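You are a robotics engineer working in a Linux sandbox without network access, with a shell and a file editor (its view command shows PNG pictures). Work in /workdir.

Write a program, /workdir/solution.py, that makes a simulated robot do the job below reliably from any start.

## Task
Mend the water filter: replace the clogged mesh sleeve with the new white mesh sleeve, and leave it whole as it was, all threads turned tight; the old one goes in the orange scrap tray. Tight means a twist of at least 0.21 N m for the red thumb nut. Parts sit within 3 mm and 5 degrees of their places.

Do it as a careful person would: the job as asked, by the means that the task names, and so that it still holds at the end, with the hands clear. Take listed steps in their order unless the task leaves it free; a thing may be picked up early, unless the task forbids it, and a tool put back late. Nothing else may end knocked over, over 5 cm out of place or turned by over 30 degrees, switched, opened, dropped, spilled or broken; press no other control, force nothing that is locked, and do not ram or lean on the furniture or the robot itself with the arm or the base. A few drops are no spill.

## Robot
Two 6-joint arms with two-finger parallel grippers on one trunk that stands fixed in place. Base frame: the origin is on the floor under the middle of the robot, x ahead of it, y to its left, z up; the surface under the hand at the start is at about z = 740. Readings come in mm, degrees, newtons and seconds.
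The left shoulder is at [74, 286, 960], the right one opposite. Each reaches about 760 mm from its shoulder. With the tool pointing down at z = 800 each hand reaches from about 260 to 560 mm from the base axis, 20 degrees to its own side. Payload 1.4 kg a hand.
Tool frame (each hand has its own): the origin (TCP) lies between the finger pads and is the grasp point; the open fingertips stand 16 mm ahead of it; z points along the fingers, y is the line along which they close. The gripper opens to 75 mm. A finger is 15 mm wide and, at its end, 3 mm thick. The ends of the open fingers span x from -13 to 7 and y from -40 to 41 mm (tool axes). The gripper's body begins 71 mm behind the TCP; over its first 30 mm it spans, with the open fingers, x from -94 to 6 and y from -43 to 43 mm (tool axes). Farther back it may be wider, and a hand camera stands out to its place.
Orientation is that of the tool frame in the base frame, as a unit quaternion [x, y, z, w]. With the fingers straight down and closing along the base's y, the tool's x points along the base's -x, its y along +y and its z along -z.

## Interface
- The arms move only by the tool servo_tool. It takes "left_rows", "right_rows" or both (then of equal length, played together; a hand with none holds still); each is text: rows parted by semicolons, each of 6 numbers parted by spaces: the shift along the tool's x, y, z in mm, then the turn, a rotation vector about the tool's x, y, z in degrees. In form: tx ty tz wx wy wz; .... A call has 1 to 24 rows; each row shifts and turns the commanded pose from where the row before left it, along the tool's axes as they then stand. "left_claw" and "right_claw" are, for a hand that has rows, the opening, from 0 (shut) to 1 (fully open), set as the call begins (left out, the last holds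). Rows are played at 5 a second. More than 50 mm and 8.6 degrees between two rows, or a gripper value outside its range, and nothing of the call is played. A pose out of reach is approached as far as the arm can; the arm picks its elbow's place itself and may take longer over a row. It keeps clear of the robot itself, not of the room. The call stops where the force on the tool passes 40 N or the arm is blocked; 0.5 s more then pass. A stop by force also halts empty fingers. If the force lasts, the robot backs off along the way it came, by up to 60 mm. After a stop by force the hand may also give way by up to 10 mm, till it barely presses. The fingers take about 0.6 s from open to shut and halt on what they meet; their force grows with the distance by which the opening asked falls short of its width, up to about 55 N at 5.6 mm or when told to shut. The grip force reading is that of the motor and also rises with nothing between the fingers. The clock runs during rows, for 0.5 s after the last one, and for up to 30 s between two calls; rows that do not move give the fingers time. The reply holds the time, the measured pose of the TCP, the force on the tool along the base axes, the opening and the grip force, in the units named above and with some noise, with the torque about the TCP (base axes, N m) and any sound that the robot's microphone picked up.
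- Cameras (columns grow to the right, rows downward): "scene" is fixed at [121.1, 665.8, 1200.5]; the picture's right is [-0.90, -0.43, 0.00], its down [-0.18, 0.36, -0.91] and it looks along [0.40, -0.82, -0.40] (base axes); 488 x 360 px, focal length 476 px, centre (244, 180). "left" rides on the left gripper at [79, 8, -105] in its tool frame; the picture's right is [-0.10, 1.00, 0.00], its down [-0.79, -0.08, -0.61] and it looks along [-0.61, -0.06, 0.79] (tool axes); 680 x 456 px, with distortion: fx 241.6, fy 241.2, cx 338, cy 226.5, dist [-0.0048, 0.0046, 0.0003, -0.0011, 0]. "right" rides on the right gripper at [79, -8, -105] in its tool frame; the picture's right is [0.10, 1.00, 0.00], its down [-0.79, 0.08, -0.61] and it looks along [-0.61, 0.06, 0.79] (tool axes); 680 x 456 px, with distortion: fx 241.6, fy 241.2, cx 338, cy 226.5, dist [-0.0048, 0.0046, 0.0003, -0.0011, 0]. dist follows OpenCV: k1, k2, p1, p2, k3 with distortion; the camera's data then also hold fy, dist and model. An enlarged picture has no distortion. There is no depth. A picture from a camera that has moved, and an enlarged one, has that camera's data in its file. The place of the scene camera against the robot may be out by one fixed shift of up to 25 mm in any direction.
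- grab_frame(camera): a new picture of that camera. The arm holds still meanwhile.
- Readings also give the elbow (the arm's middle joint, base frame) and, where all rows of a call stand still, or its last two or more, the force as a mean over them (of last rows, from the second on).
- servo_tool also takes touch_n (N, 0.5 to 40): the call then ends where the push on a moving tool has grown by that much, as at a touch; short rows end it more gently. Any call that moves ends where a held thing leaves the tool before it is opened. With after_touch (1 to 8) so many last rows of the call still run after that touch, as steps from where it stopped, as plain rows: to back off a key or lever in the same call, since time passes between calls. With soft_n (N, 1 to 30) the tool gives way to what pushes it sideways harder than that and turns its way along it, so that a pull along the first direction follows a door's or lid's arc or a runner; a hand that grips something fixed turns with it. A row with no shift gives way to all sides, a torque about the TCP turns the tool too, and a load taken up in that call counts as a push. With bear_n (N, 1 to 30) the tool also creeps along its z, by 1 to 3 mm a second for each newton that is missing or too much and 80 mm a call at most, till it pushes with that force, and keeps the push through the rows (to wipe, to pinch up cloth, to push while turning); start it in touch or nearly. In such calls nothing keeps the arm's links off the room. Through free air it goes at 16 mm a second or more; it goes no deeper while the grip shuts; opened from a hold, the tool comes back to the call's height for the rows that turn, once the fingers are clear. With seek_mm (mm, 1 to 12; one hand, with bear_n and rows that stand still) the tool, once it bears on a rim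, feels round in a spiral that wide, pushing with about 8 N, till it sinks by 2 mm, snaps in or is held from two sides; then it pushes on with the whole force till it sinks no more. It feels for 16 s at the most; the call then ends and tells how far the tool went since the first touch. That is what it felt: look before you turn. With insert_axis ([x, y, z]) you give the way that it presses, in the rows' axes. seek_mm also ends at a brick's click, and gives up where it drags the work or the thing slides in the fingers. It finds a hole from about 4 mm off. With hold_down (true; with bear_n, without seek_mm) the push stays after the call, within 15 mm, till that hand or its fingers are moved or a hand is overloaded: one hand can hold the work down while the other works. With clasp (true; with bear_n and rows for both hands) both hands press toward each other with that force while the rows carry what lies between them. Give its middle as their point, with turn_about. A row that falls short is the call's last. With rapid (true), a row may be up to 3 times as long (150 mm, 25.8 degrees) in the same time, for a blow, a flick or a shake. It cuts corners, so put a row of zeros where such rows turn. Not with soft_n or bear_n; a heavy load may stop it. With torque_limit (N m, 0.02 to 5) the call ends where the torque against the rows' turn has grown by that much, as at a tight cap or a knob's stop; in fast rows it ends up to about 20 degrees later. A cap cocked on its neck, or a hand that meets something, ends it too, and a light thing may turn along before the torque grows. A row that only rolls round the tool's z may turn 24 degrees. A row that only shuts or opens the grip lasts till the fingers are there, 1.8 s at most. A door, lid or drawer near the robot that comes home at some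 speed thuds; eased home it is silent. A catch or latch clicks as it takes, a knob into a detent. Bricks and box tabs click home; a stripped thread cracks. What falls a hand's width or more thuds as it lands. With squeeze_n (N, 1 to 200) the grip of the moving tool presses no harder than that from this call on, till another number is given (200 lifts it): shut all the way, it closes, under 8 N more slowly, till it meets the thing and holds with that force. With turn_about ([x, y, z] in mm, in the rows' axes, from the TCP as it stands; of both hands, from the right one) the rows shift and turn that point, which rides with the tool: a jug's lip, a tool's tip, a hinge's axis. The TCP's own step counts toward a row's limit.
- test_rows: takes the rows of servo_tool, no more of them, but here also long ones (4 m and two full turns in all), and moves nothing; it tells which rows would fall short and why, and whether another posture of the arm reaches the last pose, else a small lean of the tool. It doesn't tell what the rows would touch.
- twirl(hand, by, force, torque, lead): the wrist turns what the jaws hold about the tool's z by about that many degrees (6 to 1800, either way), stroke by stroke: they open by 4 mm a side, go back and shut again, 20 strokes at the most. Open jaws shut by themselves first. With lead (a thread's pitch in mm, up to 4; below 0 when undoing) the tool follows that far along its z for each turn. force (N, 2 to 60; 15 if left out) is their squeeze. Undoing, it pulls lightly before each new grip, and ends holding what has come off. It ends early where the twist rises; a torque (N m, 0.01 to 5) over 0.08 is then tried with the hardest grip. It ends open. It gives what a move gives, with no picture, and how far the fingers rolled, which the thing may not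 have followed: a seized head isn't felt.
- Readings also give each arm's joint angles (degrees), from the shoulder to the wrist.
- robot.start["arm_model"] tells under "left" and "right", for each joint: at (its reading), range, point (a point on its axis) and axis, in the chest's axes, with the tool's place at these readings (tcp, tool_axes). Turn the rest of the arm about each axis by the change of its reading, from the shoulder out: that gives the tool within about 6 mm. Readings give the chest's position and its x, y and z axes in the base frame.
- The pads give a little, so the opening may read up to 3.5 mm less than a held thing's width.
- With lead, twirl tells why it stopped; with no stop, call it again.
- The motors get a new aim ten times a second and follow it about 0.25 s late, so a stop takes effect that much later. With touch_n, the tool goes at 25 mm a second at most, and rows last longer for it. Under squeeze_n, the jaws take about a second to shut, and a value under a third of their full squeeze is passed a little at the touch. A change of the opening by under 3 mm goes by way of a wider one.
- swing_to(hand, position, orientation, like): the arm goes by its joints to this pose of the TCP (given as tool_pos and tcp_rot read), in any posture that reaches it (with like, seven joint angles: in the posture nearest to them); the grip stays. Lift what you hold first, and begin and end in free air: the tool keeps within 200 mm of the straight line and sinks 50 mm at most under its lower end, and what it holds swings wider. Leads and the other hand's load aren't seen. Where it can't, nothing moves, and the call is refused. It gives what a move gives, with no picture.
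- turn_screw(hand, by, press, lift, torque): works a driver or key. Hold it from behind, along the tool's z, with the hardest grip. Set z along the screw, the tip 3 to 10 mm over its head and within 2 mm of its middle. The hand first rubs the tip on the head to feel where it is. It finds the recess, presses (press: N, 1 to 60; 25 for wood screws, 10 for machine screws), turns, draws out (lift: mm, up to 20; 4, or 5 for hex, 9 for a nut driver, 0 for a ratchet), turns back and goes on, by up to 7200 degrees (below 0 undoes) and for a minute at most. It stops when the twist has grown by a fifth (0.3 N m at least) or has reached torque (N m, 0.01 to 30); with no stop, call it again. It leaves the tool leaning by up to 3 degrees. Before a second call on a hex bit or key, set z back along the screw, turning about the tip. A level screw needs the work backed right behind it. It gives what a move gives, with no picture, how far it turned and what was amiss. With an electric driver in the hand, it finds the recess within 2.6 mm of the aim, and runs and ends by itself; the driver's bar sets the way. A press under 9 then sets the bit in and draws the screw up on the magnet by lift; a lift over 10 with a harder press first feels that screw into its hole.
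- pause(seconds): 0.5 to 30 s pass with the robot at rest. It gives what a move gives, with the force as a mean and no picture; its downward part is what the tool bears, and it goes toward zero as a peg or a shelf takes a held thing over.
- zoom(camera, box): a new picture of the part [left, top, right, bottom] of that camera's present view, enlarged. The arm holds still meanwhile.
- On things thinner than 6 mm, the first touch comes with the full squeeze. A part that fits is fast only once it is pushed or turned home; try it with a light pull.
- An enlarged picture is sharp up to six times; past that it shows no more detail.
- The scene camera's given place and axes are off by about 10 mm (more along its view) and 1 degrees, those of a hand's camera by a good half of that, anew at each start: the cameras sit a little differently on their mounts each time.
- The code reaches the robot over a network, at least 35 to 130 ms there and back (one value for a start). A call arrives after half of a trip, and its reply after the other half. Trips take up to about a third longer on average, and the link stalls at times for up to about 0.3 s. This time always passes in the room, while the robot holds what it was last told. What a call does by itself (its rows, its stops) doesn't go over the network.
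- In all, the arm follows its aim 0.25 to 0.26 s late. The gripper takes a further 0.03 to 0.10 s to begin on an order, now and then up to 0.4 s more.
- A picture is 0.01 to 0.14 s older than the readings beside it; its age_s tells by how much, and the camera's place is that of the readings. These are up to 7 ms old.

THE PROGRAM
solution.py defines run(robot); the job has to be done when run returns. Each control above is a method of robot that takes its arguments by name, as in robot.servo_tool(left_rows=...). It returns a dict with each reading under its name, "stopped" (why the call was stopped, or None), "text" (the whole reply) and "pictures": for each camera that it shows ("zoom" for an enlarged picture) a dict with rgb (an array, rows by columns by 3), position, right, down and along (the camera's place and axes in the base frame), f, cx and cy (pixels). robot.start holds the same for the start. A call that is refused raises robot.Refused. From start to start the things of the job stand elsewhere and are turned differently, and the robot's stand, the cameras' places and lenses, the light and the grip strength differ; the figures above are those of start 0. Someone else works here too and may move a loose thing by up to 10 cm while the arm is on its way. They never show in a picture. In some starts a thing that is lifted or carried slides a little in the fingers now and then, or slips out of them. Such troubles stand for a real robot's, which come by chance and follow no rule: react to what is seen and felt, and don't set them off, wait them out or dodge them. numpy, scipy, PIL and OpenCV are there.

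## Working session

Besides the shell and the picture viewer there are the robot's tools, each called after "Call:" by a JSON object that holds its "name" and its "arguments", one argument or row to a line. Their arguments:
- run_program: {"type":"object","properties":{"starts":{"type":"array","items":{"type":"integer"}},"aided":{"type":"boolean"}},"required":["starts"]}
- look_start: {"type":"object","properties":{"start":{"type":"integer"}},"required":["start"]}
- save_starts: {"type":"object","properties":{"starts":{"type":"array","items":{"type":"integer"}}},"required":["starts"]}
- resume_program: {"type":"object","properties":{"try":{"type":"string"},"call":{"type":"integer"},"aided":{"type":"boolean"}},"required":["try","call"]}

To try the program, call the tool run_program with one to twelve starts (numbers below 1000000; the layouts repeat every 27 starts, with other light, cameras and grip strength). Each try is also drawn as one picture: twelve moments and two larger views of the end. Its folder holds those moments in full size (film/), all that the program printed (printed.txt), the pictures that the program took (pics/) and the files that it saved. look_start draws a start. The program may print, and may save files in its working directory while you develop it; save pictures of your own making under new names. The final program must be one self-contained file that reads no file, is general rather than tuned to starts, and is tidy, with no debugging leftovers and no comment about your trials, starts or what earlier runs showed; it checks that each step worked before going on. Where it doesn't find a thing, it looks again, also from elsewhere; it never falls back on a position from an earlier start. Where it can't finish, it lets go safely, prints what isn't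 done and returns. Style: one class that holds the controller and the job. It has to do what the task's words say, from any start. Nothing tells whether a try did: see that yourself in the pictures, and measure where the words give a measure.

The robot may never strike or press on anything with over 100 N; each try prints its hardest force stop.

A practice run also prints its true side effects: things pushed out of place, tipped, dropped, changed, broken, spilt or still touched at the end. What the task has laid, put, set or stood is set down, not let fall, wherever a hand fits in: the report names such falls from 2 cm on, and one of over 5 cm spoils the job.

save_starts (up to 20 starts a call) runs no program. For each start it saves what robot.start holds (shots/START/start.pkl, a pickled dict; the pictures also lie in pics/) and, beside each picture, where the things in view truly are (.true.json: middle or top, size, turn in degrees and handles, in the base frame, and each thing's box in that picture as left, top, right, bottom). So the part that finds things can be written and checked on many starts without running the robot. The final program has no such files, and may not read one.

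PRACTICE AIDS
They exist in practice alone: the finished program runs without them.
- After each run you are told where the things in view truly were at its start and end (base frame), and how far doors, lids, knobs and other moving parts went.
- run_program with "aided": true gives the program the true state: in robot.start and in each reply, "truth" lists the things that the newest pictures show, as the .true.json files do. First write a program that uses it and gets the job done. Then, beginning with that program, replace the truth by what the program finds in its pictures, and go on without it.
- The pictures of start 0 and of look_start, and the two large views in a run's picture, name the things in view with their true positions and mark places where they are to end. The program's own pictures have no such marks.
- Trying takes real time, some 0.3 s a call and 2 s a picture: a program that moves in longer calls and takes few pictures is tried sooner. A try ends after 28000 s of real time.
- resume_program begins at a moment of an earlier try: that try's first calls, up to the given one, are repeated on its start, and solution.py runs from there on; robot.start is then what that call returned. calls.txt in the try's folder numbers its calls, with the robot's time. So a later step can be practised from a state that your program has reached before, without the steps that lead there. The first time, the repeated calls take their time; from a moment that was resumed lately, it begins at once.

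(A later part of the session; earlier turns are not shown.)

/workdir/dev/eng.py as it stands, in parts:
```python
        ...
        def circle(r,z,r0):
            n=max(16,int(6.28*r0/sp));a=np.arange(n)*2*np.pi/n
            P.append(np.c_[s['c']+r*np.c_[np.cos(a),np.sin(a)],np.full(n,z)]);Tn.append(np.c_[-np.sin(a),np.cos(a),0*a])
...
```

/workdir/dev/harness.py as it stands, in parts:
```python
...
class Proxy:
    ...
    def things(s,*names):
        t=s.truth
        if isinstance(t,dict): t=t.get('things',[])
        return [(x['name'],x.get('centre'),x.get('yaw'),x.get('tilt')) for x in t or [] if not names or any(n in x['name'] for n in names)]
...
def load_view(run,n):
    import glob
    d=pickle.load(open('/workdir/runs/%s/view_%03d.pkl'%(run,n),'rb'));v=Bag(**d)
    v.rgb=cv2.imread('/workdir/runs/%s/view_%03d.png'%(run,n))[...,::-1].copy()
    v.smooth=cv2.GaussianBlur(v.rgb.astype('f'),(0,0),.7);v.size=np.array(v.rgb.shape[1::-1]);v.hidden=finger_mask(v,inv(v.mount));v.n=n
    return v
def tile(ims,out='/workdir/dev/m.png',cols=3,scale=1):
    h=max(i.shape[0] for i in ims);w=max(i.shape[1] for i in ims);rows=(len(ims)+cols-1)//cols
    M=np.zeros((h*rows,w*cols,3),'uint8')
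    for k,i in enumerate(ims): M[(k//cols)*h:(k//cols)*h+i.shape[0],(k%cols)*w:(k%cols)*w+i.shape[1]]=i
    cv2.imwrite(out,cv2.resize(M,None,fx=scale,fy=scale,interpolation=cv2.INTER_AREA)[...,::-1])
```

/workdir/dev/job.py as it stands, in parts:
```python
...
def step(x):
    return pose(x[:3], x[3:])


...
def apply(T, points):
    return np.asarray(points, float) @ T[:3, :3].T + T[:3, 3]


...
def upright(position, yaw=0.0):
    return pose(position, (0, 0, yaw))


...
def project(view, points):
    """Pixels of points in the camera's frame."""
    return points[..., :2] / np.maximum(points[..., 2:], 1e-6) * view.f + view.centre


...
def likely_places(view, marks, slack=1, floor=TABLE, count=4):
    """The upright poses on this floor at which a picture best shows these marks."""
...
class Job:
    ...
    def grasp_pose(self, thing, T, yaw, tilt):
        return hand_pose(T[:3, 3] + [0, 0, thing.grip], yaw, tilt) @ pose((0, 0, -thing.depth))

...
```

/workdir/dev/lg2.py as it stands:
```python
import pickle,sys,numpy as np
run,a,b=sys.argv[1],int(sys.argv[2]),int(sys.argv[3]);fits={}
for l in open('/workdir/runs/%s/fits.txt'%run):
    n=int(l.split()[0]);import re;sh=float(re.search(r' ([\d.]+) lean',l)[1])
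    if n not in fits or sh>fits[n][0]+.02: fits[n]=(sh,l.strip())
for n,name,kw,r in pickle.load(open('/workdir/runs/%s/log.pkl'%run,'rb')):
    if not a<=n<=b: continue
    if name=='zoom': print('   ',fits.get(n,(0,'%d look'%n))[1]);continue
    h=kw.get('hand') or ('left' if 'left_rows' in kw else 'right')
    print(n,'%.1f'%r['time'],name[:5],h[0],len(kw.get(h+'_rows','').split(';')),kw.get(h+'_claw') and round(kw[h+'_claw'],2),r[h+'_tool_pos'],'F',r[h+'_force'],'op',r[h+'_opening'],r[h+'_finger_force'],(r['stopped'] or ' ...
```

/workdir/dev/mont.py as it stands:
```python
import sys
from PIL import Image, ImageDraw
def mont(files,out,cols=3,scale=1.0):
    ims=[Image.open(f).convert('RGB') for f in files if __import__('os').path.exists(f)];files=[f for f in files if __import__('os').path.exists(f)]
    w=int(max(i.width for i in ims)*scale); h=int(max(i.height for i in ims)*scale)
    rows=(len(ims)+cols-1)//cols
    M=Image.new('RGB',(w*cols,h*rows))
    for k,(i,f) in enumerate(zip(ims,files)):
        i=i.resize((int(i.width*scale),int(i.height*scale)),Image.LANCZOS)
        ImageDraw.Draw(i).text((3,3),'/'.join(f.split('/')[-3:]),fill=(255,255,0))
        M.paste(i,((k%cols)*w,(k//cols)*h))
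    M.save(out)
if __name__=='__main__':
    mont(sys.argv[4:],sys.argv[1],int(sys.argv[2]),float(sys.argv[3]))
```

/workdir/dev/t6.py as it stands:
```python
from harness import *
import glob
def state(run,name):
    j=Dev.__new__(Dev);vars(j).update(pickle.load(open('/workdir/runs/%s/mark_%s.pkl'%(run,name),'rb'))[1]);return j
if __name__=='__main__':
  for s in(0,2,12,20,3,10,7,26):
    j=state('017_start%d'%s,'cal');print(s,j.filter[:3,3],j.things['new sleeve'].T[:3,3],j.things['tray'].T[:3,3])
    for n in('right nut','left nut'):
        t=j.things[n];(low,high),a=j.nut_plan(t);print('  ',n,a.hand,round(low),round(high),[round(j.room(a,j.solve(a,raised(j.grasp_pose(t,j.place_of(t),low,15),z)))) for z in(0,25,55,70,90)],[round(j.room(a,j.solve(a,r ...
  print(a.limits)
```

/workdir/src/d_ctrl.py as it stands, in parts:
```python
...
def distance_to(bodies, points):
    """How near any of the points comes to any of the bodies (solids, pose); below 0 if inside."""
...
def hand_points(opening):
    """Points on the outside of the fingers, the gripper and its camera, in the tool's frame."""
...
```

```bash
cd /workdir; grep -v '^  \( \|File\)' runs/031_start199/printed.txt | cut -c1-200; cat runs/031_start199/marks.txt runs/031_start199/aims.txt; python3 dev/lg2.py 031_start199 210 305 | cut -c1-170
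```

```text
cover ('right', -25, (np.float64(58.608734831534264), np.float64(10.0)), np.float64(0.3115245740565634))
set [ 192.19 -289.77  741.17] 234
strainer ('left', -25, (np.float64(46.98344948457405), np.float64(-0.44414443311192997)), np.float64(0.5214558930685386))
set [186.5  171.3  740.65] 260
left nut ('left', -37, (np.float64(37.21035938735783), np.float64(14.852076269182675)), np.float64(0.3547452615723876))
Traceback (most recent call last):
InterruptedError: left nut
  #273 STOPPED stopped in row 9 (left hand): the held thing left the tool
  #273 heard: thud
new sleeve ('left', -10, (np.float64(23.83055069280853), np.float64(5.334113032500525)), np.float64(1.2456090731706209))
Traceback (most recent call last):
InterruptedError: new sleeve
The new sleeve is not where it should be; looking for it.
The new sleeve is not where it should be; looking for it.
#371 ERROR the new sleeve is out of the hands' reach
#371 ERROR the new sleeve is out of the hands' reach
#371 ERROR the new sleeve is out of the hands' reach
#371 ERROR the new sleeve is out of the hands' reach
#371 ERROR the new sleeve is out of the hands' reach
Traceback (most recent call last):
RuntimeError: the new sleeve is out of the hands' reach
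#209 pick cover right 0.31 -25 [59. 10.] [ 283. -256.  740.]
MARK lost235 235 t 522.6
#235 pick strainer left 0.52 -25 [47. -0.] [238. 134. 745.]
MARK lost261 261 t 577.0
#261 pick left nut left 0.35 -37 [37. 15.] [253.  45. 743.]
MARK lost274 274 t 611.5
MARK lost277 277 t 617.8
#277 pick new sleeve left 1.25 -10 [24.  5.] [216. -52. 740.]
MARK lost301 301 t 672.1
MARK placed 301 t 672.1
MARK s6 301 t 672.1
#323 pick new sleeve right 0.91 -10 [-11. -41.] [185. -41. 740.]
MARK lost329 329 t 720.5
#339 pick new sleeve right 1.16 -10 [ -2. -41.] [190. -95. 742.]
MARK lost347 347 t 749.4
215 2 1.5 0.28 0.71
242 1 1.5 1.25 1.22
266 3 1.5 0.85 0.27
280 1 1.5 0.26 1.03
344 1 1.5 1.47 0.33
210 475.3 servo l 8 None [411.6, 159.5, 937.8] F [0.4, 0.0, -2.0] op 62.1 0.2 
211 478.3 servo l 12 None [264.2, 384.9, 987.8] F [1.8, 1.3, 0.7] op 62.1 0.0 
212 482.4 servo r 16 1.0 [299.3, -264.5, 846.5] F [0.1, 0.0, 0.7] op 75.0 0.0 
213 483.2 swing r 1 None [299.2, -264.5, 846.5] F [0.2, -0.7, -0.1] op 75.0 0.1 
214 484.3 servo r 2 None [299.8, -262.8, 836.6] F [0.2, 0.4, 1.0] op 75.0 0.2 
    215 cover 1.00 lean 0.9 d [-2.5  0.1  1.2] at [ 280.7 -256.2  740.7] yaw 59.0
216 487.1 servo r 7 None [296.8, -262.2, 813.1] F [-0.5, -0.4, 0.6] op 75.0 0.1 
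217 489.2 servo r 7 None [298.6, -263.0, 813.6] F [-0.1, 0.1, 1.0] op 75.0 0.0 
    218 cover 1.00 lean 0.9 d [-0.2  0.2 -0.4] at [ 281.  -255.8  740.4] yaw 58.9
219 492.8 servo r 9 None [297.0, -263.1, 774.1] F [-0.1, -0.1, 1.9] op 75.0 0.0 
220 494.3 servo r 4 0.0 [296.8, -263.1, 774.1] F [-0.4, -0.4, 0.1] op 58.0 54.6 
221 495.9 servo r 5 None [302.6, -261.7, 790.3] F [0.2, 0.2, -2.0] op 58.0 54.8 
    222 cover* 1.00 lean 0.1 d [-1.5  0.9  0.5] at [ 286.1 -252.7  757.1] yaw 58.9
223 502.6 servo r 11 None [303.8, -262.4, 969.1] F [1.3, -0.5, -2.7] op 58.0 54.7 
224 505.2 servo r 10 None [219.6, -301.7, 966.9] F [1.5, 0.0, -0.5] op 58.0 54.7 
225 506.1 swing r 1 None [219.6, -301.7, 966.9] F [0.9, 0.1, -0.7] op 58.0 54.4 
    226 cover* 0.98 lean 2.2 d [ 0.  0. -0.] at [ 204.1 -289.2  932.7] yaw 10.2
227 512.4 servo r 24 None [210.9, -301.5, 779.7] F [0.4, 0.3, -0.8] op 58.0 54.8 
228 513.2 servo r 1 None [210.8, -301.5, 779.7] F [0.4, 0.4, -0.3] op 58.0 54.7 
229 515.1 servo r 6 None [209.0, -301.5, 774.9] F [0.7, 0.2, 7.8] op 58.0 54.4 
230 516.1 servo r 2 None [208.7, -301.8, 775.2] F [1.8, 0.8, -1.8] op 58.0 54.7 
231 517.3 servo r 2 1.0 [208.2, -301.6, 775.2] F [1.0, 0.7, 0.1] op 75.1 0.1 
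232 519.2 servo r 6 None [214.7, -301.1, 819.6] F [0.0, -0.3, -1.9] op 75.1 0.0 
    233 cover 0.70 lean 0.9 d [-0.1  0.3  0.3] at [ 191.7 -289.7  741.2] yaw 10.0
    234 cover 0.80 lean 0.9 d [-0.1  0.   1.2] at [ 191.6 -289.7  741.2] yaw 10.0
235 522.6 servo r 6 None [213.3, -301.4, 879.7] F [-0.8, -0.2, -1.7] op 75.1 0.0 
236 531.8 servo r 6 None [214.1, -301.6, 942.1] F [0.2, 0.3, -1.5] op 75.1 0.0 
237 534.3 servo r 9 None [294.2, -411.2, 996.0] F [0.9, -1.0, 0.1] op 75.1 0.0 
238 538.9 servo l 18 0.91 [244.8, 128.5, 847.2] F [0.5, 1.6, 1.0] op 69.0 0.1 
239 539.8 swing l 1 None [244.6, 127.7, 846.7] F [1.1, 0.0, 0.5] op 69.0 0.0 
240 540.8 servo l 2 None [243.3, 126.3, 837.5] F [-0.3, 0.6, 0.0] op 69.0 0.1 
    241 strainer 0.68 lean 0.1 d [-0.9 -4.9  3.3] at [238.4 129.2 739.9] yaw 61.9
    242 strainer 0.68 lean 0.1 d [-0.5 -0.2  5.4] at [238.5 129.1 739.5] yaw 61.9
243 544.2 servo l 8 None [244.0, 121.8, 807.4] F [0.9, 0.7, 0.5] op 69.0 0.1 
    244 strainer 0.72 lean 0.1 d [ 0.4  0.1 -1.1] at [238.9 129.3 738.8] yaw 61.9
    245 strainer 0.68 lean 0.2 d [-0.7 -0.2  4.4] at [239.  129.4 738.4] yaw 61.9
246 547.4 servo l 5 None [243.9, 121.4, 790.3] F [-0.2, 0.9, 1.3] op 69.0 0.0 
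247 548.9 servo l 4 0.0 [244.6, 121.6, 790.3] F [-0.2, -0.1, 0.1] op 42.4 55.1 
248 550.5 servo l 5 None [247.6, 120.5, 809.0] F [0.0, 0.1, -1.4] op 42.4 54.9 
    249 strainer* 0.72 lean 1.2 d [-1.   0.6  4.9] at [242.1 128.4 758.1] yaw 62.0
250 557.5 servo l 11 None [246.6, 123.2, 979.6] F [0.2, 0.6, -1.1] op 42.4 54.7 
251 560.6 servo l 12 None [202.5, 157.7, 965.7] F [-1.4, 0.2, -0.4] op 42.4 55.3 
252 561.4 swing l 1 None [202.6, 157.7, 965.7] F [-1.7, 0.9, -0.6] op 42.4 54.9 
    253 strainer* 0.67 lean 1.1 d [-0.8  0.2  4.7] at [194.8 167.2 913.3] yaw 14.5
254 567.3 servo l 23 None [194.1, 158.5, 800.3] F [0.1, 0.0, 1.0] op 42.4 55.3 
255 569.4 servo l 7 None [194.3, 158.1, 792.8] F [1.5, 0.3, 7.7] op 42.4 55.3 
256 570.5 servo l 2 None [194.5, 158.5, 793.3] F [1.8, -0.5, -1.2] op 42.4 55.3 
257 571.7 servo l 2 0.81 [194.3, 158.4, 793.3] F [1.0, -0.8, -1.8] op 60.7 0.0 
258 573.6 servo l 6 None [198.3, 157.7, 837.7] F [1.2, -0.7, -1.4] op 60.7 0.1 
    259 strainer 0.55 lean 0.0 d [-0.3  0.3  0.2] at [186.5 171.3 740.7] yaw 14.1
    260 strainer 0.60 lean 0.0 d [-0.7  0.1  5.8] at [186.4 171.2 739.9] yaw 14.1
261 577.0 servo l 6 None [197.6, 158.8, 896.9] F [-0.2, -0.1, -1.0] op 60.7 0.0 
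262 587.6 servo l 3 None [197.1, 159.6, 933.6] F [-0.4, 0.0, -1.2] op 60.7 0.1 
263 590.2 servo l 10 0.71 [268.8, 40.3, 931.3] F [-1.1, -0.2, 0.4] op 53.6 0.1 
264 591.0 swing l 1 None [269.1, 39.9, 931.1] F [-1.0, 0.3, 0.6] op 53.6 0.0 
265 593.5 servo l 9 None [265.5, 38.9, 810.1] F [0.5, 0.6, 2.0] op 53.6 0.1 
    266 right nut 0.85 lean 0.0 d [-1.4 -6.  -3.5] at [251.9  39.4 739.6] yaw -57.3
267 596.4 servo l 7 None [262.0, 32.7, 782.1] F [-0.4, 0.2, 0.8] op 53.6 0.0 
268 598.4 servo l 7 None [264.9, 30.7, 784.3] F [-0.9, 0.6, 1.0] op 53.6 0.1 
269 600.3 servo l 6 None [264.5, 31.5, 783.2] F [-1.5, 1.3, 0.5] op 53.6 0.1 
    270 right nut 0.89 lean 0.0 d [-0.3 -0.2 -0.6] at [251.7  39.2 738.9] yaw -57.3
271 602.5 servo l 5 None [265.6, 30.2, 779.8] F [-2.9, 2.4, 12.3] op 53.5 0.0 
272 603.9 servo l 4 0.0 [268.8, 27.8, 781.0] F [1.1, 0.7, 7.6] op 8.6 55.0 
273 610.0 servo l 12 None [264.8, 33.3, 926.4] F [0.2, 0.4, 0.5] op 0.0 42.8 stopped in row 9 (left hand): the held thing left the tool; the comman
274 611.5 servo l 4 None [264.0, 33.8, 915.4] F [-0.1, 0.0, 0.6] op 0.0 42.2 
275 612.3 swing l 1 None [264.0, 33.9, 915.6] F [0.7, 0.3, -0.9] op 0.0 42.4 
276 613.9 servo l 4 None [264.6, 35.2, 947.1] F [-1.7, 0.1, -1.5] op 0.0 42.7 
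277 617.8 servo l 16 None [266.7, 386.5, 988.9] F [2.1, 0.5, 1.1] op 0.0 42.6 
278 628.5 servo l 20 0.93 [228.9, -59.0, 862.6] F [-1.4, 2.0, -0.1] op 69.7 0.1 
279 629.3 swing l 1 None [229.0, -58.9, 862.7] F [-1.7, 1.7, -0.2] op 69.7 0.1 
    280 new sleeve 1.00 lean 0.6 d [-1.2 -0.6  0.4] at [214.4 -52.8 740.2] yaw -0.0
281 632.1 servo l 7 None [226.1, -59.8, 838.1] F [-0.5, 0.0, 1.1] op 69.7 0.1 
    282 new sleeve 1.00 lean 0.6 d [-0.8  0.1 -0.3] at [214.2 -52.5 739.9] yaw -0.0
283 634.9 servo l 7 None [224.8, -59.2, 806.1] F [-0.7, 1.3, 1.2] op 69.7 0.0 
284 636.4 servo l 4 0.0 [225.1, -59.4, 807.6] F [0.4, -0.1, 0.3] op 44.1 55.3 
285 638.0 servo l 5 None [225.5, -59.6, 824.6] F [0.2, 0.4, -1.5] op 44.1 55.6 
    286 new sleeve* 1.00 lean 0.8 d [-0.4  1.1  0.9] at [214.7 -51.8 757.8] yaw -0.0
287 646.1 servo l 10 None [228.7, -56.9, 982.7] F [1.8, -1.6, -0.9] op 44.1 54.7 
288 647.8 servo l 5 None [198.2, -47.0, 982.5] F [0.7, -0.3, -1.0] op 44.1 55.1 
289 648.6 swing l 1 None [198.2, -46.7, 982.6] F [0.7, -0.7, -0.6] op 44.1 55.0 
    290 new sleeve* 1.00 lean 0.2 d [-0.1 -0.   0.6] at [186.6 -40.9 915.9] yaw -18.2
291 654.5 servo l 23 None [195.4, -48.4, 813.5] F [0.2, -0.4, 0.9] op 44.3 54.9 
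292 656.6 servo l 7 None [195.2, -49.0, 806.7] F [2.2, -1.9, 6.3] op 44.3 54.5 
293 657.6 servo l 2 None [195.3, -48.6, 807.4] F [0.9, -0.7, 0.4] op 44.3 54.7 
294 658.9 servo l 2 0.82 [195.3, -48.4, 807.5] F [-0.7, -0.4, 0.1] op 62.1 0.0 
295 660.7 servo l 6 None [196.5, -47.4, 849.9] F [0.0, -0.3, -0.7] op 62.1 0.0 
    296 new sleeve 0.30 lean 0.1 d [-0.5  0.  -0.4] at [184.3 -40.1 740.2] yaw -18.4
    297 new sleeve 0.30 lean 0.1 d [-0.5  0.1 -0.6] at [184.3 -40.  740. ] yaw -18.4
298 664.0 servo l 2 1.0 [197.4, -48.7, 853.2] F [0.3, -0.9, 0.6] op 74.9 0.1 
299 665.5 servo l 4 None [197.1, -46.0, 890.6] F [-1.7, 1.4, -1.2] op 74.9 0.1 
300 667.4 servo l 6 None [198.2, -45.4, 946.8] F [-0.8, 1.2, -1.7] op 74.9 0.1 
301 672.1 servo l 20 None [267.6, 386.0, 989.5] F [1.1, -1.4, 2.1] op 74.9 0.1 
302 676.5 servo l 18 None [263.4, -43.5, 959.9] F [-2.2, 2.5, -1.8] op 74.9 0.0 
303 677.4 swing l 1 None [263.4, -43.6, 959.9] F [-1.7, 1.6, -1.1] op 74.9 0.1 
    304 look
    305 filter 0.88 lean 0.3 d [-2.3  0.8 -0.4] at [378.7 -82.  739. ] yaw -1.4
```

View /workdir/runs/031_start199/film.png

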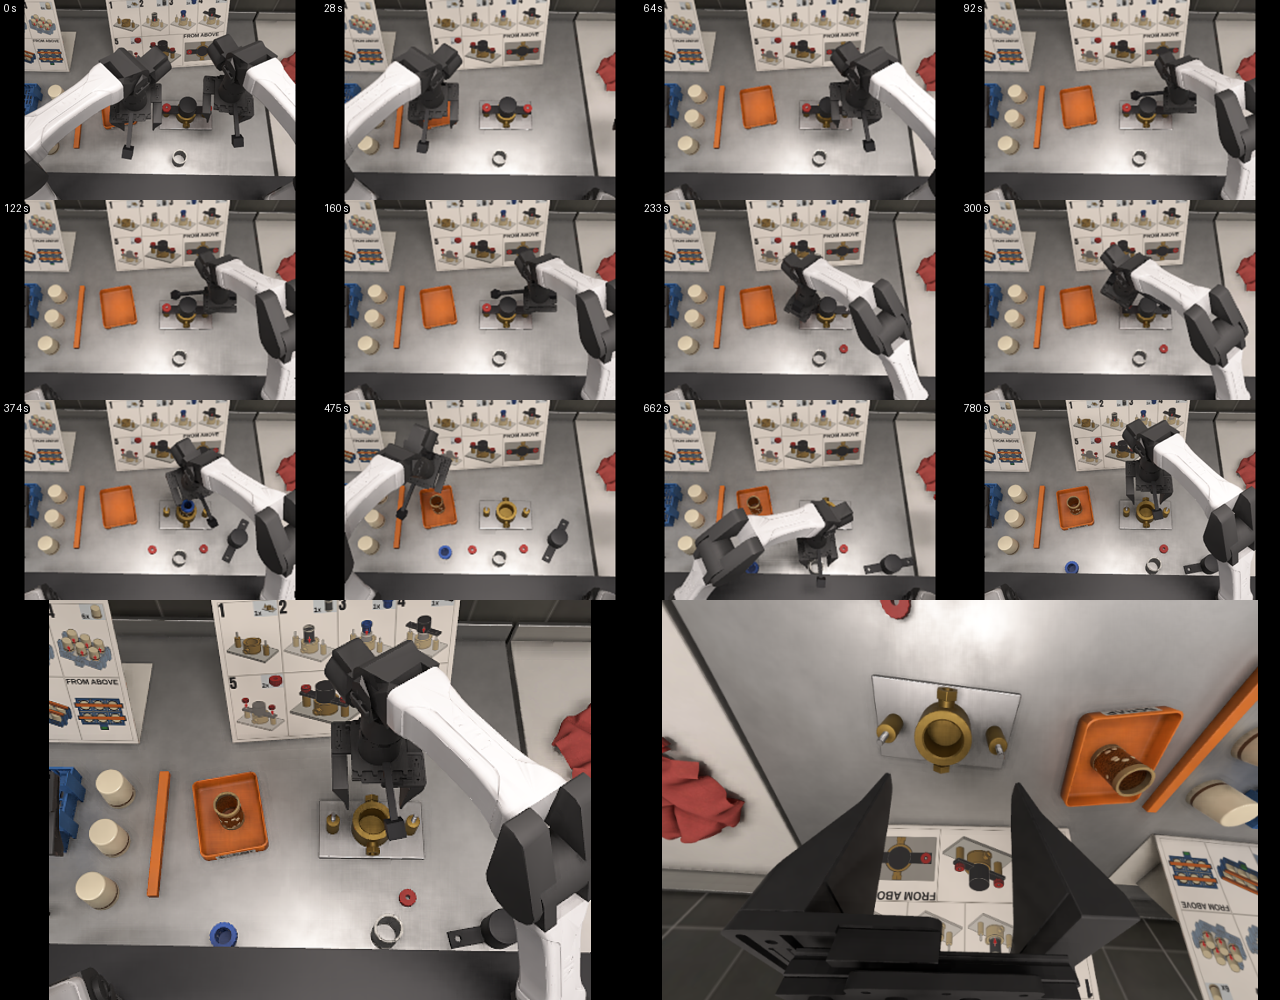

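```bash
cd /workdir; python3 dev/lg2.py 031_start199 305 375 | cut -c1-170; cd runs/031_start199; python3 ../../dev/mont.py ../../dev/m.png 3 0.9 fit_270_1.jpg fit_296_1.jpg fit_259_1.jpg fit_328_1.jpg fit_346_1.jpg fit_233_1.jpg; cd ../../dev; python3 - <<'EOF'
from t6 import *
j=state('031_start199','lost261');a=j.arms['left'];t=j.things['left nut'];print(j.things['tray'].T)
T=upright((251.7,39.2,739));tool=j.grasp_pose(t,T,37,-37);P=apply(tool,hand_points(53))
for n,b in [('body',(BODY,j.filter))]+[(n,(x.solids,x.T)) for n,x in j.things.items() if x.T is not None]:
    d=[distance_to([b],p[None]) for p in P];k=np.argmin(d);print(n,round(d[k],1),hand_points(53)[k],P[k])
EOF
```

```text
    305 filter 0.88 lean 0.3 d [-2.3  0.8 -0.4] at [378.7 -82.  739. ] yaw -1.4
    306 new sleeve 0.36 lean 1.4 d [-0.6 -1.3  0.2] at [374.9 -82.4 783.9] yaw -1.4
    307 new sleeve 0.19 lean 0.1 d [ 1.9 11.9  6.8] at [188.9 165.9 746.8] yaw -0.0
308 683.2 servo l 3 None [263.5, -74.1, 959.2] F [-0.3, 1.8, -0.1] op 74.9 0.0 
309 684.0 swing l 1 None [263.5, -74.1, 959.1] F [-1.1, 2.1, -1.0] op 74.9 0.1 
    310 look
    311 filter 0.89 lean 0.2 d [ 0.4 -0.6 -0.1] at [379.4 -82.6 738.9] yaw -1.4
    312 new sleeve 0.32 lean 0.6 d [-4.1 -1.  -2.6] at [375.5 -83.4 784.3] yaw -1.4
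313 691.1 servo l 5 None [363.1, -74.5, 956.8] F [0.4, -0.8, 0.6] op 74.9 0.0 
314 692.0 swing l 1 None [363.6, -74.1, 956.7] F [-1.1, 1.5, -0.3] op 74.9 0.1 
    315 look
    316 filter 0.86 lean 0.2 d [ 1.3 -0.4  0.5] at [380.9 -82.8 739.4] yaw -1.3
    317 new sleeve 0.42 lean 0.7 d [-4.8  0.8 -1.1] at [373.1 -81.5 791.4] yaw -1.3
318 697.9 servo l 11 None [256.8, 65.4, 958.7] F [1.1, -1.9, 0.8] op 74.9 0.1 
319 698.7 swing l 1 None [257.2, 65.9, 958.8] F [0.0, -1.2, 0.8] op 74.9 0.0 
    320 look
    321 filter 0.90 lean 0.5 d [-1.8 -0.5 -0.9] at [379.2 -83.2 738.5] yaw -1.5
    322 new sleeve 0.55 lean 0.6 d [-0.8 -1.6  0.7] at [375.5 -82.  783.6] yaw -1.5
    323 new sleeve 1.00 lean 0.6 d [-0.7  0.8  0. ] at [184.3 -41.2 740. ] yaw -0.0
324 712.8 servo l 13 None [266.8, 387.0, 988.6] F [1.7, -0.6, 1.0] op 74.9 0.0 
325 717.8 servo r 17 0.93 [192.4, -53.4, 943.0] F [-1.0, -0.8, -0.6] op 69.7 0.2 
326 718.6 swing r 1 None [192.1, -53.1, 943.0] F [0.9, 1.6, 0.9] op 69.7 0.1 
327 720.5 servo r 6 None [189.8, -51.5, 862.0] F [0.3, -0.2, 1.1] op 69.7 0.0 
    328 new sleeve 0.04 lean 0.0 d [ 2.1 -2.4  1.3] at [187.  -43.4 741.4] yaw -0.0
    329 new sleeve 0.00 lean 0.1 d [ 15.8 -10.7   7.4] at [200.7 -51.8 747.4] yaw -0.0
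330 723.5 servo r 2 1.0 [189.0, -50.8, 861.3] F [0.8, 0.3, 0.8] op 75.0 0.0 
331 725.1 servo r 5 None [190.8, -51.5, 905.3] F [0.5, 0.4, -0.6] op 75.0 0.0 
332 727.1 servo r 3 None [191.4, -52.4, 944.5] F [0.4, 0.3, -1.2] op 75.0 0.1 
333 728.6 servo r 4 None [257.8, -52.0, 957.8] F [-1.2, -0.5, -1.2] op 75.0 0.0 
334 729.4 swing r 1 None [257.9, -51.9, 957.8] F [-1.6, -1.3, 0.3] op 75.0 0.0 
    335 look
    336 filter 0.88 lean 0.5 d [-0.6  1.6  1.6] at [378.9 -81.3 740.1] yaw -1.4
    337 new sleeve 0.38 lean 1.9 d [-4.1 -0.8 -2.4] at [375.2 -82.4 785.7] yaw -1.4
    338 new sleeve 0.28 lean 0.0 d [ 2.7 12.3  7.4] at [188.7 167.3 747.4] yaw 0.0
    339 new sleeve 1.00 lean 2.0 d [-3.1  4.9  2. ] at [188.9 -93.1 742. ] yaw 0.0
340 742.6 servo r 5 0.93 [200.6, -107.2, 934.8] F [1.2, 1.6, 0.2] op 69.7 0.1 
341 743.5 swing r 1 None [200.6, -107.2, 934.8] F [1.2, 1.2, 0.1] op 69.7 0.0 
342 745.3 servo r 6 None [200.2, -106.8, 863.1] F [-0.9, -0.2, 0.6] op 69.7 0.1 
    343 new sleeve 0.65 lean 0.8 d [-1.5  1.7 -0.9] at [188.5 -93.4 741. ] yaw 0.0
    344 new sleeve 0.65 lean 0.8 d [0.1 0.1 1.1] at [188.5 -93.3 741.1] yaw 0.0
345 749.4 servo r 7 None [197.8, -106.3, 837.3] F [0.1, -0.6, 0.8] op 69.7 0.1 
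    346 new sleeve 0.29 lean 0.2 d [ 0.  -0.1 -0.3] at [189.3 -93.8 740.7] yaw 0.0
    347 new sleeve 0.29 lean 0.1 d [ 0.1  0.  -0.4] at [189.4 -93.7 740.7] yaw 0.0
348 752.3 servo r 2 1.0 [197.5, -106.0, 836.2] F [0.3, -0.7, 1.1] op 74.9 0.0 
349 753.8 servo r 4 None [199.0, -106.2, 879.6] F [0.1, 0.7, -0.8] op 74.9 0.1 
350 755.7 servo r 3 None [200.2, -106.5, 930.2] F [0.2, 0.4, -1.3] op 74.9 0.1 
351 757.1 servo r 4 None [261.0, -104.9, 955.3] F [-2.6, -1.0, -1.4] op 74.9 0.0 
352 758.0 swing r 1 None [260.3, -105.1, 955.9] F [-2.3, -0.9, -0.3] op 74.9 0.1 
    353 look
    354 filter 0.88 lean 0.4 d [-0.8  0.1 -0.5] at [378.5 -81.5 739.6] yaw -1.4
    355 new sleeve 0.37 lean 0.5 d [-4.3 -1.4 -2.4] at [374.6 -83.1 785.2] yaw -1.4
    356 new sleeve 0.16 lean 0.0 d [-3.2  3.   3.6] at [180.8 114.  743.6] yaw -0.0
    357 new sleeve 0.20 lean 0.0 d [ 2.3 12.6  9.8] at [187.6 172.  738.2] yaw 0.0
358 765.5 servo r 2 None [258.6, -81.8, 957.3] F [-1.1, -1.2, -0.2] op 74.9 0.2 
359 766.3 swing r 1 None [258.9, -80.9, 956.8] F [0.1, -1.5, -0.6] op 74.9 0.1 
    360 look
    361 filter 0.89 lean 0.3 d [-0.   0.5  0.4] at [378.9 -81.3 740. ] yaw -1.3
    362 new sleeve 0.38 lean 0.5 d [-4.3 -1.1 -2.4] at [374.9 -82.5 785.6] yaw -1.2
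    363 new sleeve 0.30 lean 0.1 d [ 1.9 12.5  8.2] at [187.3 173.4 736.1] yaw 0.0
    364 new sleeve 0.17 lean 0.1 d [-3.2  5.3  0.4] at [180.8 121.3 740.4] yaw 0.0
365 774.4 servo r 6 None [358.4, -77.3, 957.7] F [-2.3, 0.3, -1.3] op 74.9 0.1 
366 775.2 swing r 1 None [358.5, -77.2, 957.3] F [-2.5, -1.9, -1.1] op 74.9 0.1 
    367 look
    368 filter 0.86 lean 0.3 d [ 0.3 -0.9 -0.1] at [379.5 -82.3 739.9] yaw -1.3
    369 new sleeve 0.38 lean 0.4 d [-4.2  0.1 -1.3] at [373.3 -82.2 792.2] yaw -1.3
    370 new sleeve 0.56 lean 0.0 d [5.9 0.9 0.8] at [595.3  -9.  730.2] yaw 0.0
    371 new sleeve 0.48 lean 0.2 d [-4.5 -0.7 -5.5] at [595.1  -8.9 730.4] yaw 0.0
[[  0.21   0.98   0.   412.  ]
 [ -0.98   0.21   0.   162.57]
 [  0.     0.     1.   740.  ]
 [  0.     0.     0.     1.  ]]
body 31.3 [-45.  -40.5 -30. ] [323.52  42.61 756.07]
right nut 132.0 [  7.  -29.5  15. ] [262.11  10.1  751.42]
left nut 7.9 [-1.33 26.5   0.  ] [240.93  64.26 758.39]
strainer 70.2 [  7.   54.5 -48. ] [241.83 100.01 801.73]
old sleeve 38.5 [ -94.   17. -105.] [356.22 139.24 786.47]
new sleeve 54.9 [  7.  -29.5  15. ] [262.11  10.1  751.42]
tray 4.0 [-94. -17. -66.] [357.93  97.97 755.33]
```

View /workdir/dev/m.png

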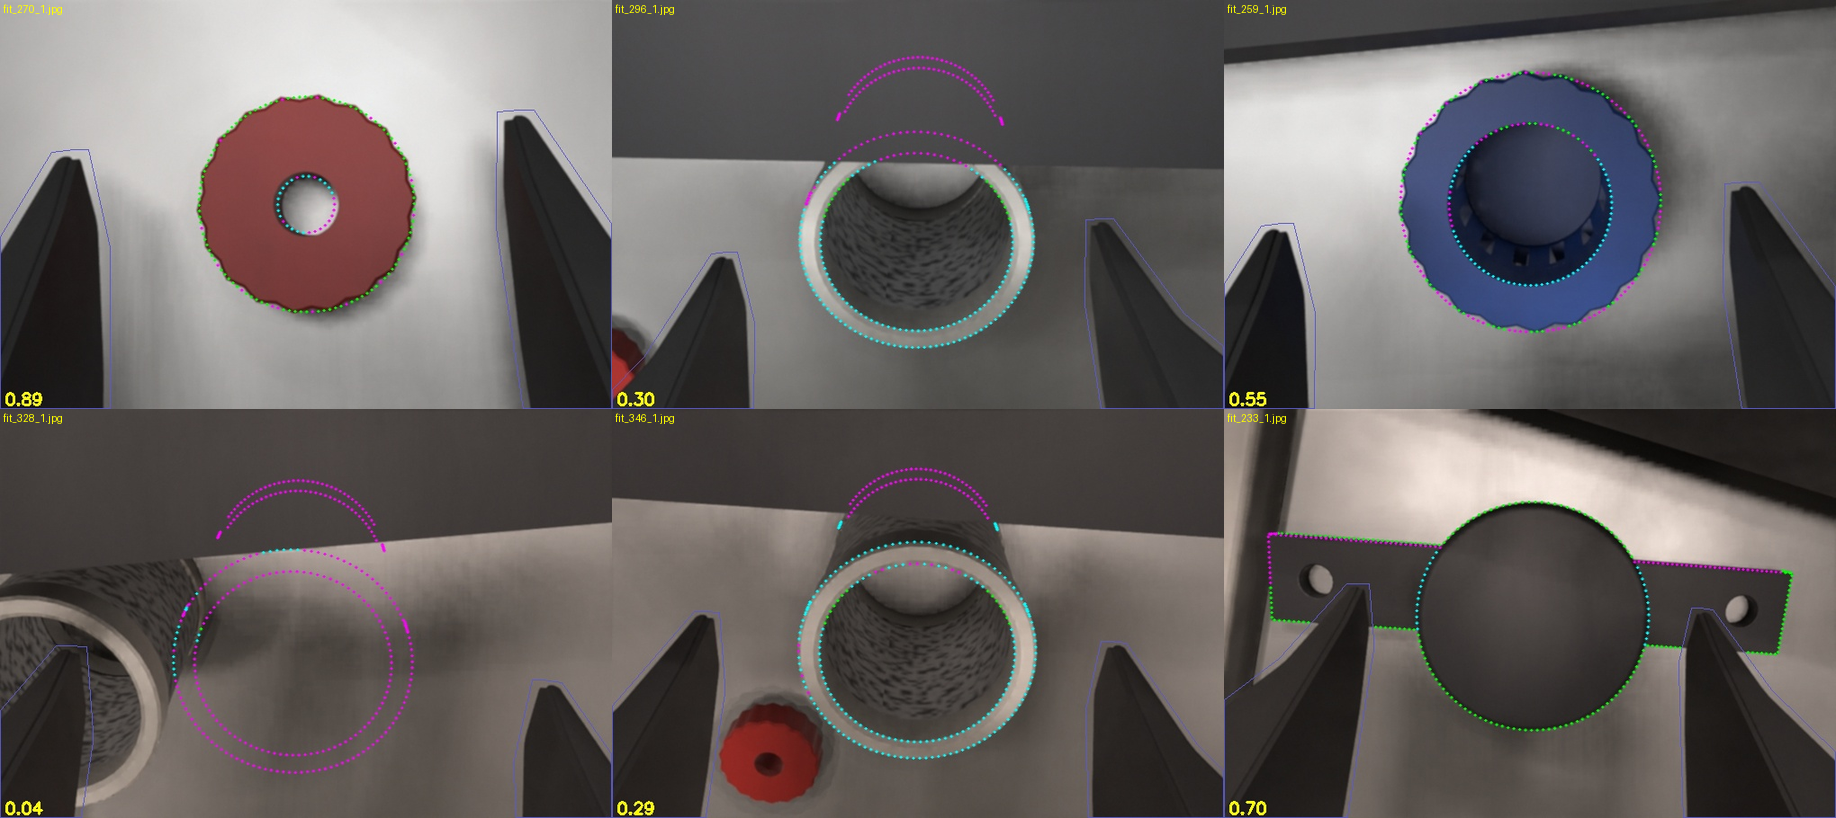

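```bash
cd /workdir/dev; export OMP_NUM_THREADS=1; cat > t26.py <<'EOF'
import glob,re,numpy as np,collections
D=collections.defaultdict(list)
for f in sorted(glob.glob('/workdir/runs/02[25689]*/fits.txt')):
    best={}
    for l in open(f):
        m=re.match(r'(\d+) (.*?)(\*?) (\d\.\d\d) lean (\S+) d \[(.*?)\] at \[(.*?)\]',l)
        if m[2]=='filter' or m[3]: continue
        k=(int(m[1]),m[2]);v=(float(m[4]),np.array(m[7].split(),float))
        if k not in best or v[0]>best[k][0]: best[k]=v
    for (n,name),(s,p) in best.items():
        if s>.45: D[name,'table' if p[2]<751 else 'seated'].append((s,p[2]-740,p[0],int(f.split('start')[1].split('/')[0]),n))
for k,v in sorted(D.items()):
    v=np.array(v);print(k,len(v),'share pct',np.percentile(v[:,0],[0,1,5,50]).round(2),'z',np.percentile(v[:,1],[0,1,50,99,100]).round(1))
    if k[1]=='table': print('    ',[tuple(x.tolist()) for x in v[(v[:,0]<.62)|(abs(v[:,1])>6.5)].round(2)])
EOF
python3 t26.py; cat > t27.py <<'EOF'
from t6 import *
run='031_start199';j=state(run,'lost347');ims=[]
for n in(296,346,353,360,370,322):
    v=load_view(run,n);im=v.rgb.copy();S=PIVOT@step(v.errors[:6])@inv(PIVOT)
    P=apply(inv(v.camera)@S,[[168,y,895] for y in range(-430,430,3)]);u=project(v,P[P[:,2]>20])
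    for p in u[(np.abs(u)<2000).all(1)]: cv2.circle(im,tuple(p.astype(int)),1,(255,255,0),-1)
    if n in(353,360):
        for T in likely_places(v,j.things['new sleeve'].marks,count=8):
            print(n,T[:3,3]);cv2.circle(im,tuple(project(v,apply(inv(v.camera),T[:3,3]+[0,0,72])).astype(int)),4,(255,0,0),-1)
    ims.append(im)
tile(ims,cols=3,scale=.9)
EOF
python3 t27.py
```

```text
('cover', 'seated') 59 share pct [0.98 0.98 0.99 1.  ] z [55.  55.1 55.8 56.8 56.9]
('cover', 'table') 201 share pct [0.53 0.76 0.86 0.99] z [-1.5 -1.3  0.3  3.4  4. ]
     [(0.53, 0.3, 283.3, 159.0, 168.0)]
('new sleeve', 'seated') 59 share pct [0.8  0.81 0.84 0.92] z [14.4 15.  16.7 17.2 17.2]
('new sleeve', 'table') 185 share pct [0.74 0.93 0.96 1.  ] z [-3.1 -2.1 -0.2  5.9  6.2]
     []
('old sleeve', 'seated') 24 share pct [0.82 0.82 0.84 0.91] z [14.9 15.  16.1 16.9 16.9]
('old sleeve', 'table') 63 share pct [0.6  0.74 0.85 0.92] z [ 2.2  2.3  3.9 10.2 10.8]
     [(0.86, 9.8, 500.2, 135.0, 228.0), (0.85, 7.2, 518.4, 140.0, 215.0), (0.6, 10.8, 296.4, 142.0, 209.0), (0.85, 9.7, 504.6, 162.0, 231.0), (0.85, 9.1, 501.7, 189.0, 232.0), (0.84, 9.0, 501.6, 189.0, 233.0), (0.93, 6.6, 295.4, 196.0, 210.0)]
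('right nut', 'seated') 444 share pct [0.79 0.82 0.85 0.94] z [ 13.6  14.9  84.8 145.3 146.7]
('right nut', 'table') 452 share pct [0.74 0.81 0.82 0.87] z [-14.2  -2.7  -0.5   3.4   4. ]
     [(0.88, -14.2, 388.6, 200.0, 169.0)]
('strainer', 'seated') 81 share pct [0.54 0.54 0.55 0.67] z [18.1 32.8 58.4 59.8 60.4]
('strainer', 'table') 356 share pct [0.64 0.65 0.66 0.72] z [-2.8 -2.3 -0.5  4.8  5.5]
     []
353 [408. 177. 740.]
353 [184. 111. 740.]
353 [185. 150. 740.]
360 [407. 177. 740.]
360 [185. 152. 740.]
360 [184. 116. 740.]
```

View /workdir/dev/m.png

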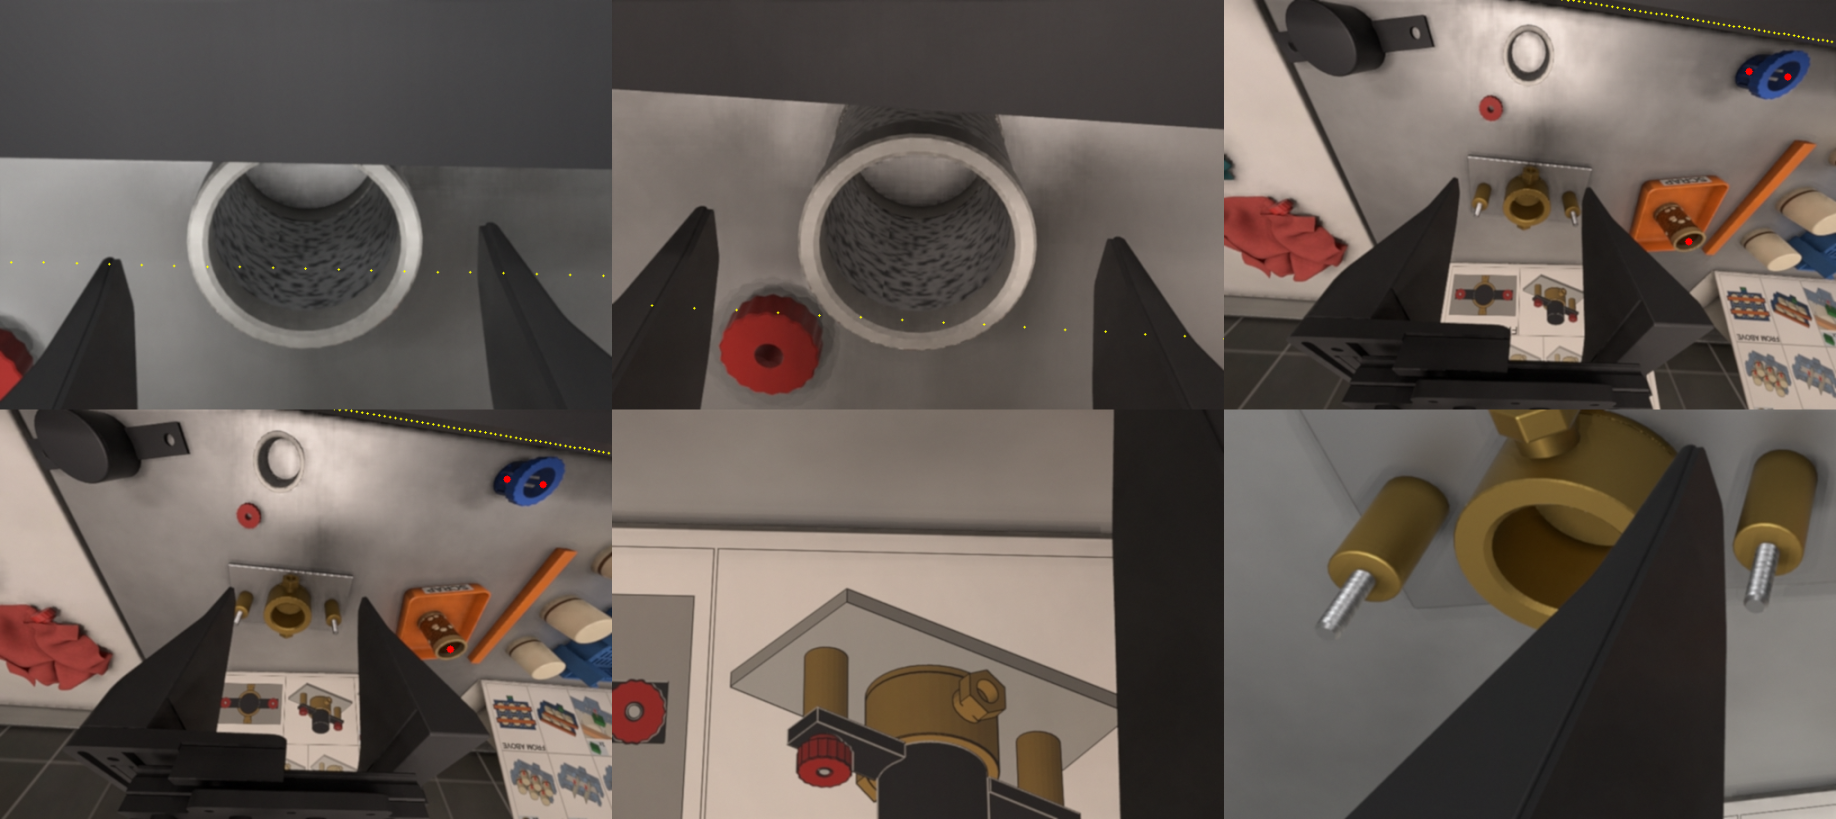

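```bash
cd /workdir/dev; export OMP_NUM_THREADS=1; cat > t28.py <<'EOF'
from t6 import *
from scipy.optimize import least_squares
run='031_start199';obs=[]
for n,cols in((296,(20,100,600,660)),(346,(20,150,520,660)),(328,(400,500,660)),(353,(500,580,660)),(360,(480,560,660))):
    v=load_view(run,n);g=v.smooth.mean(2)
    for c in cols:
        r=np.argmax(np.diff(g[:260 if n<350 else 70,c]))+.5;obs.append((v,c,r))
def res(p):
    out=[]
    for v,c,r in obs:
        S=PIVOT@step(v.errors[:6])@inv(PIVOT);C=inv(S)@v.camera
        ray=C[:3,:3]@np.append((np.array([c,r])-v.centre)/v.f,1);e=C[:3,3]
        out.append(e[0]+ray[0]*(p[1]-e[2])/ray[2]-p[0])
    return np.array(out)
r=least_squares(res,[160,890],loss='soft_l1');print(r.x,r.fun)
print(res([0,895]),res([0,880]))
for v,_,_ in obs[::4]: print(v.hand,v.errors)
EOF
python3 t28.py; cat > t29.py <<'EOF'
import glob,re,numpy as np
# pairs of consecutive locate fits
for f in sorted(glob.glob('/workdir/runs/02[25689]*/fits.txt')):
    best={}
    for l in open(f):
        m=re.match(r'(\d+) (.*?)(\*?) (\d\.\d\d) lean (\S+) d \[(.*?)\] at \[(.*?)\]',l)
        if m[2]=='filter' or m[3]: continue
        k=int(m[1]);v=(float(m[4]),np.array(m[7].split(),float),m[2])
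        if k not in best or v[0]>best[k][0]: best[k]=v
    for n,(s,p,name) in best.items():
        if .3<s<.85 and p[2]<755 and n+1 in best and best[n+1][2]==name and (best[n+1][0]<s-.06 or s<.6): print(f[14:-9],n,name,s,p,best[n+1][:2])
EOF
python3 t29.py
```

```text
[165.59 843.31] [ 8.22  8.12  7.89  7.99 -0.86 -0.89 -1.17 -1.29 -0.81 -0.81 -0.96  1.56  0.28 -0.05  1.3  -0.56 -0.61]
[158.19 158.14 158.01 158.06 152.73 152.72 152.59 152.53 152.67 152.67 152.59 172.36 171.4  171.15 172.04 170.64 170.61] [162.72 162.65 162.49 162.56 156.21 156.19 156.02 155.94 156.19 156.19 156.08 170.84 169.79 169.52 170.54 169.01 168.97]
left [-12.73  11.48   1.19   0.53  -0.65  -1.5    0.36   0.46  -0.19  -2.03   0.51   1.8    2.96   0.67  -0.56   0.02   0.28   0.43]
right [-5.05  5.61  0.96 -0.08 -0.52 -1.82  0.13  0.39 -0.06  0.44  1.23  4.18 -5.6   3.46 11.58 -0.04 -0.28  0.72]
right [-5.05  5.61  0.96 -0.08 -0.52 -1.82  0.13  0.39 -0.06  0.44  1.23  4.18 -5.6   3.46 11.58 -0.04 -0.28  0.72]
right [-5.05  5.61  0.96 -0.08 -0.52 -1.82  0.13  0.39 -0.06  0.44  1.23  4.18 -5.6   3.46 11.58 -0.04 -0.28  0.72]
right [-5.05  5.61  0.96 -0.08 -0.52 -1.82  0.13  0.39 -0.06  0.44  1.23  4.18 -5.6   3.46 11.58 -0.04 -0.28  0.72]
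022_start138 18 new sleeve 0.4 [534.1 188.4 749.6] (0.39, array([542.9, 192.1, 741.1]))
022_start139 245 strainer 0.78 [254.1 -57.  741.7] (0.71, array([254. , -58.8, 739.8]))
025_start159 168 cover 0.53 [283.3 256.7 740.3] (0.99, array([283.2, 256.7, 740.3]))
026_start172 16 new sleeve 0.45 [ 5.981e+02 -6.000e-01  7.316e+02] (0.42, array([ 5.945e+02, -1.000e-01,  7.352e+02]))
026_start180 194 strainer 0.35 [216.1 218.5 737.5] (0.71, array([218.5, 218.3, 779.8]))
026_start180 341 strainer 0.33 [222.8 239.1 748.7] (0.02, array([419.1, 338.1, 732.2]))
026_start180 459 strainer 0.31 [601.3  14.1 745. ] (0.31, array([602.3,  15.2, 743.8]))
028_start192 248 strainer 0.75 [222.7 211.1 739.6] (0.68, array([223. , 209.9, 738.7]))
029_start195 18 new sleeve 0.32 [619.1 111.4 753.4] (0.29, array([620.5, 111.3, 751.5]))
029_start198 286 cover 0.31 [318.9 -42.8 739.3] (0.32, array([319.1, -43. , 738.8]))
029_start198 287 cover 0.32 [319.1 -43.  738.8] (0.14, array([275.4, -13.6, 721.6]))
029_start198 313 cover 0.42 [319.1 -45.3 741. ] (0.42, array([319.1, -45.2, 741.2]))
029_start198 314 cover 0.42 [319.1 -45.2 741.2] (0.13, array([373. , -21.9, 722.5]))
029_start201 210 right nut 0.34 [393.9 307.3 742.8] (0.39, array([395. , 306.6, 740.7]))
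029_start201 275 strainer 0.75 [296.9 302.8 738.5] (0.67, array([297.5, 303.1, 738. ]))
029_start205 257 strainer 0.78 [298.5 152.6 738.8] (0.71, array([298.5, 152.7, 738.9]))
029_start206 224 new sleeve 0.74 [ 328.7 -176.6  742.7] (0.3, array([634.4, 100.6, 743.8]))
```

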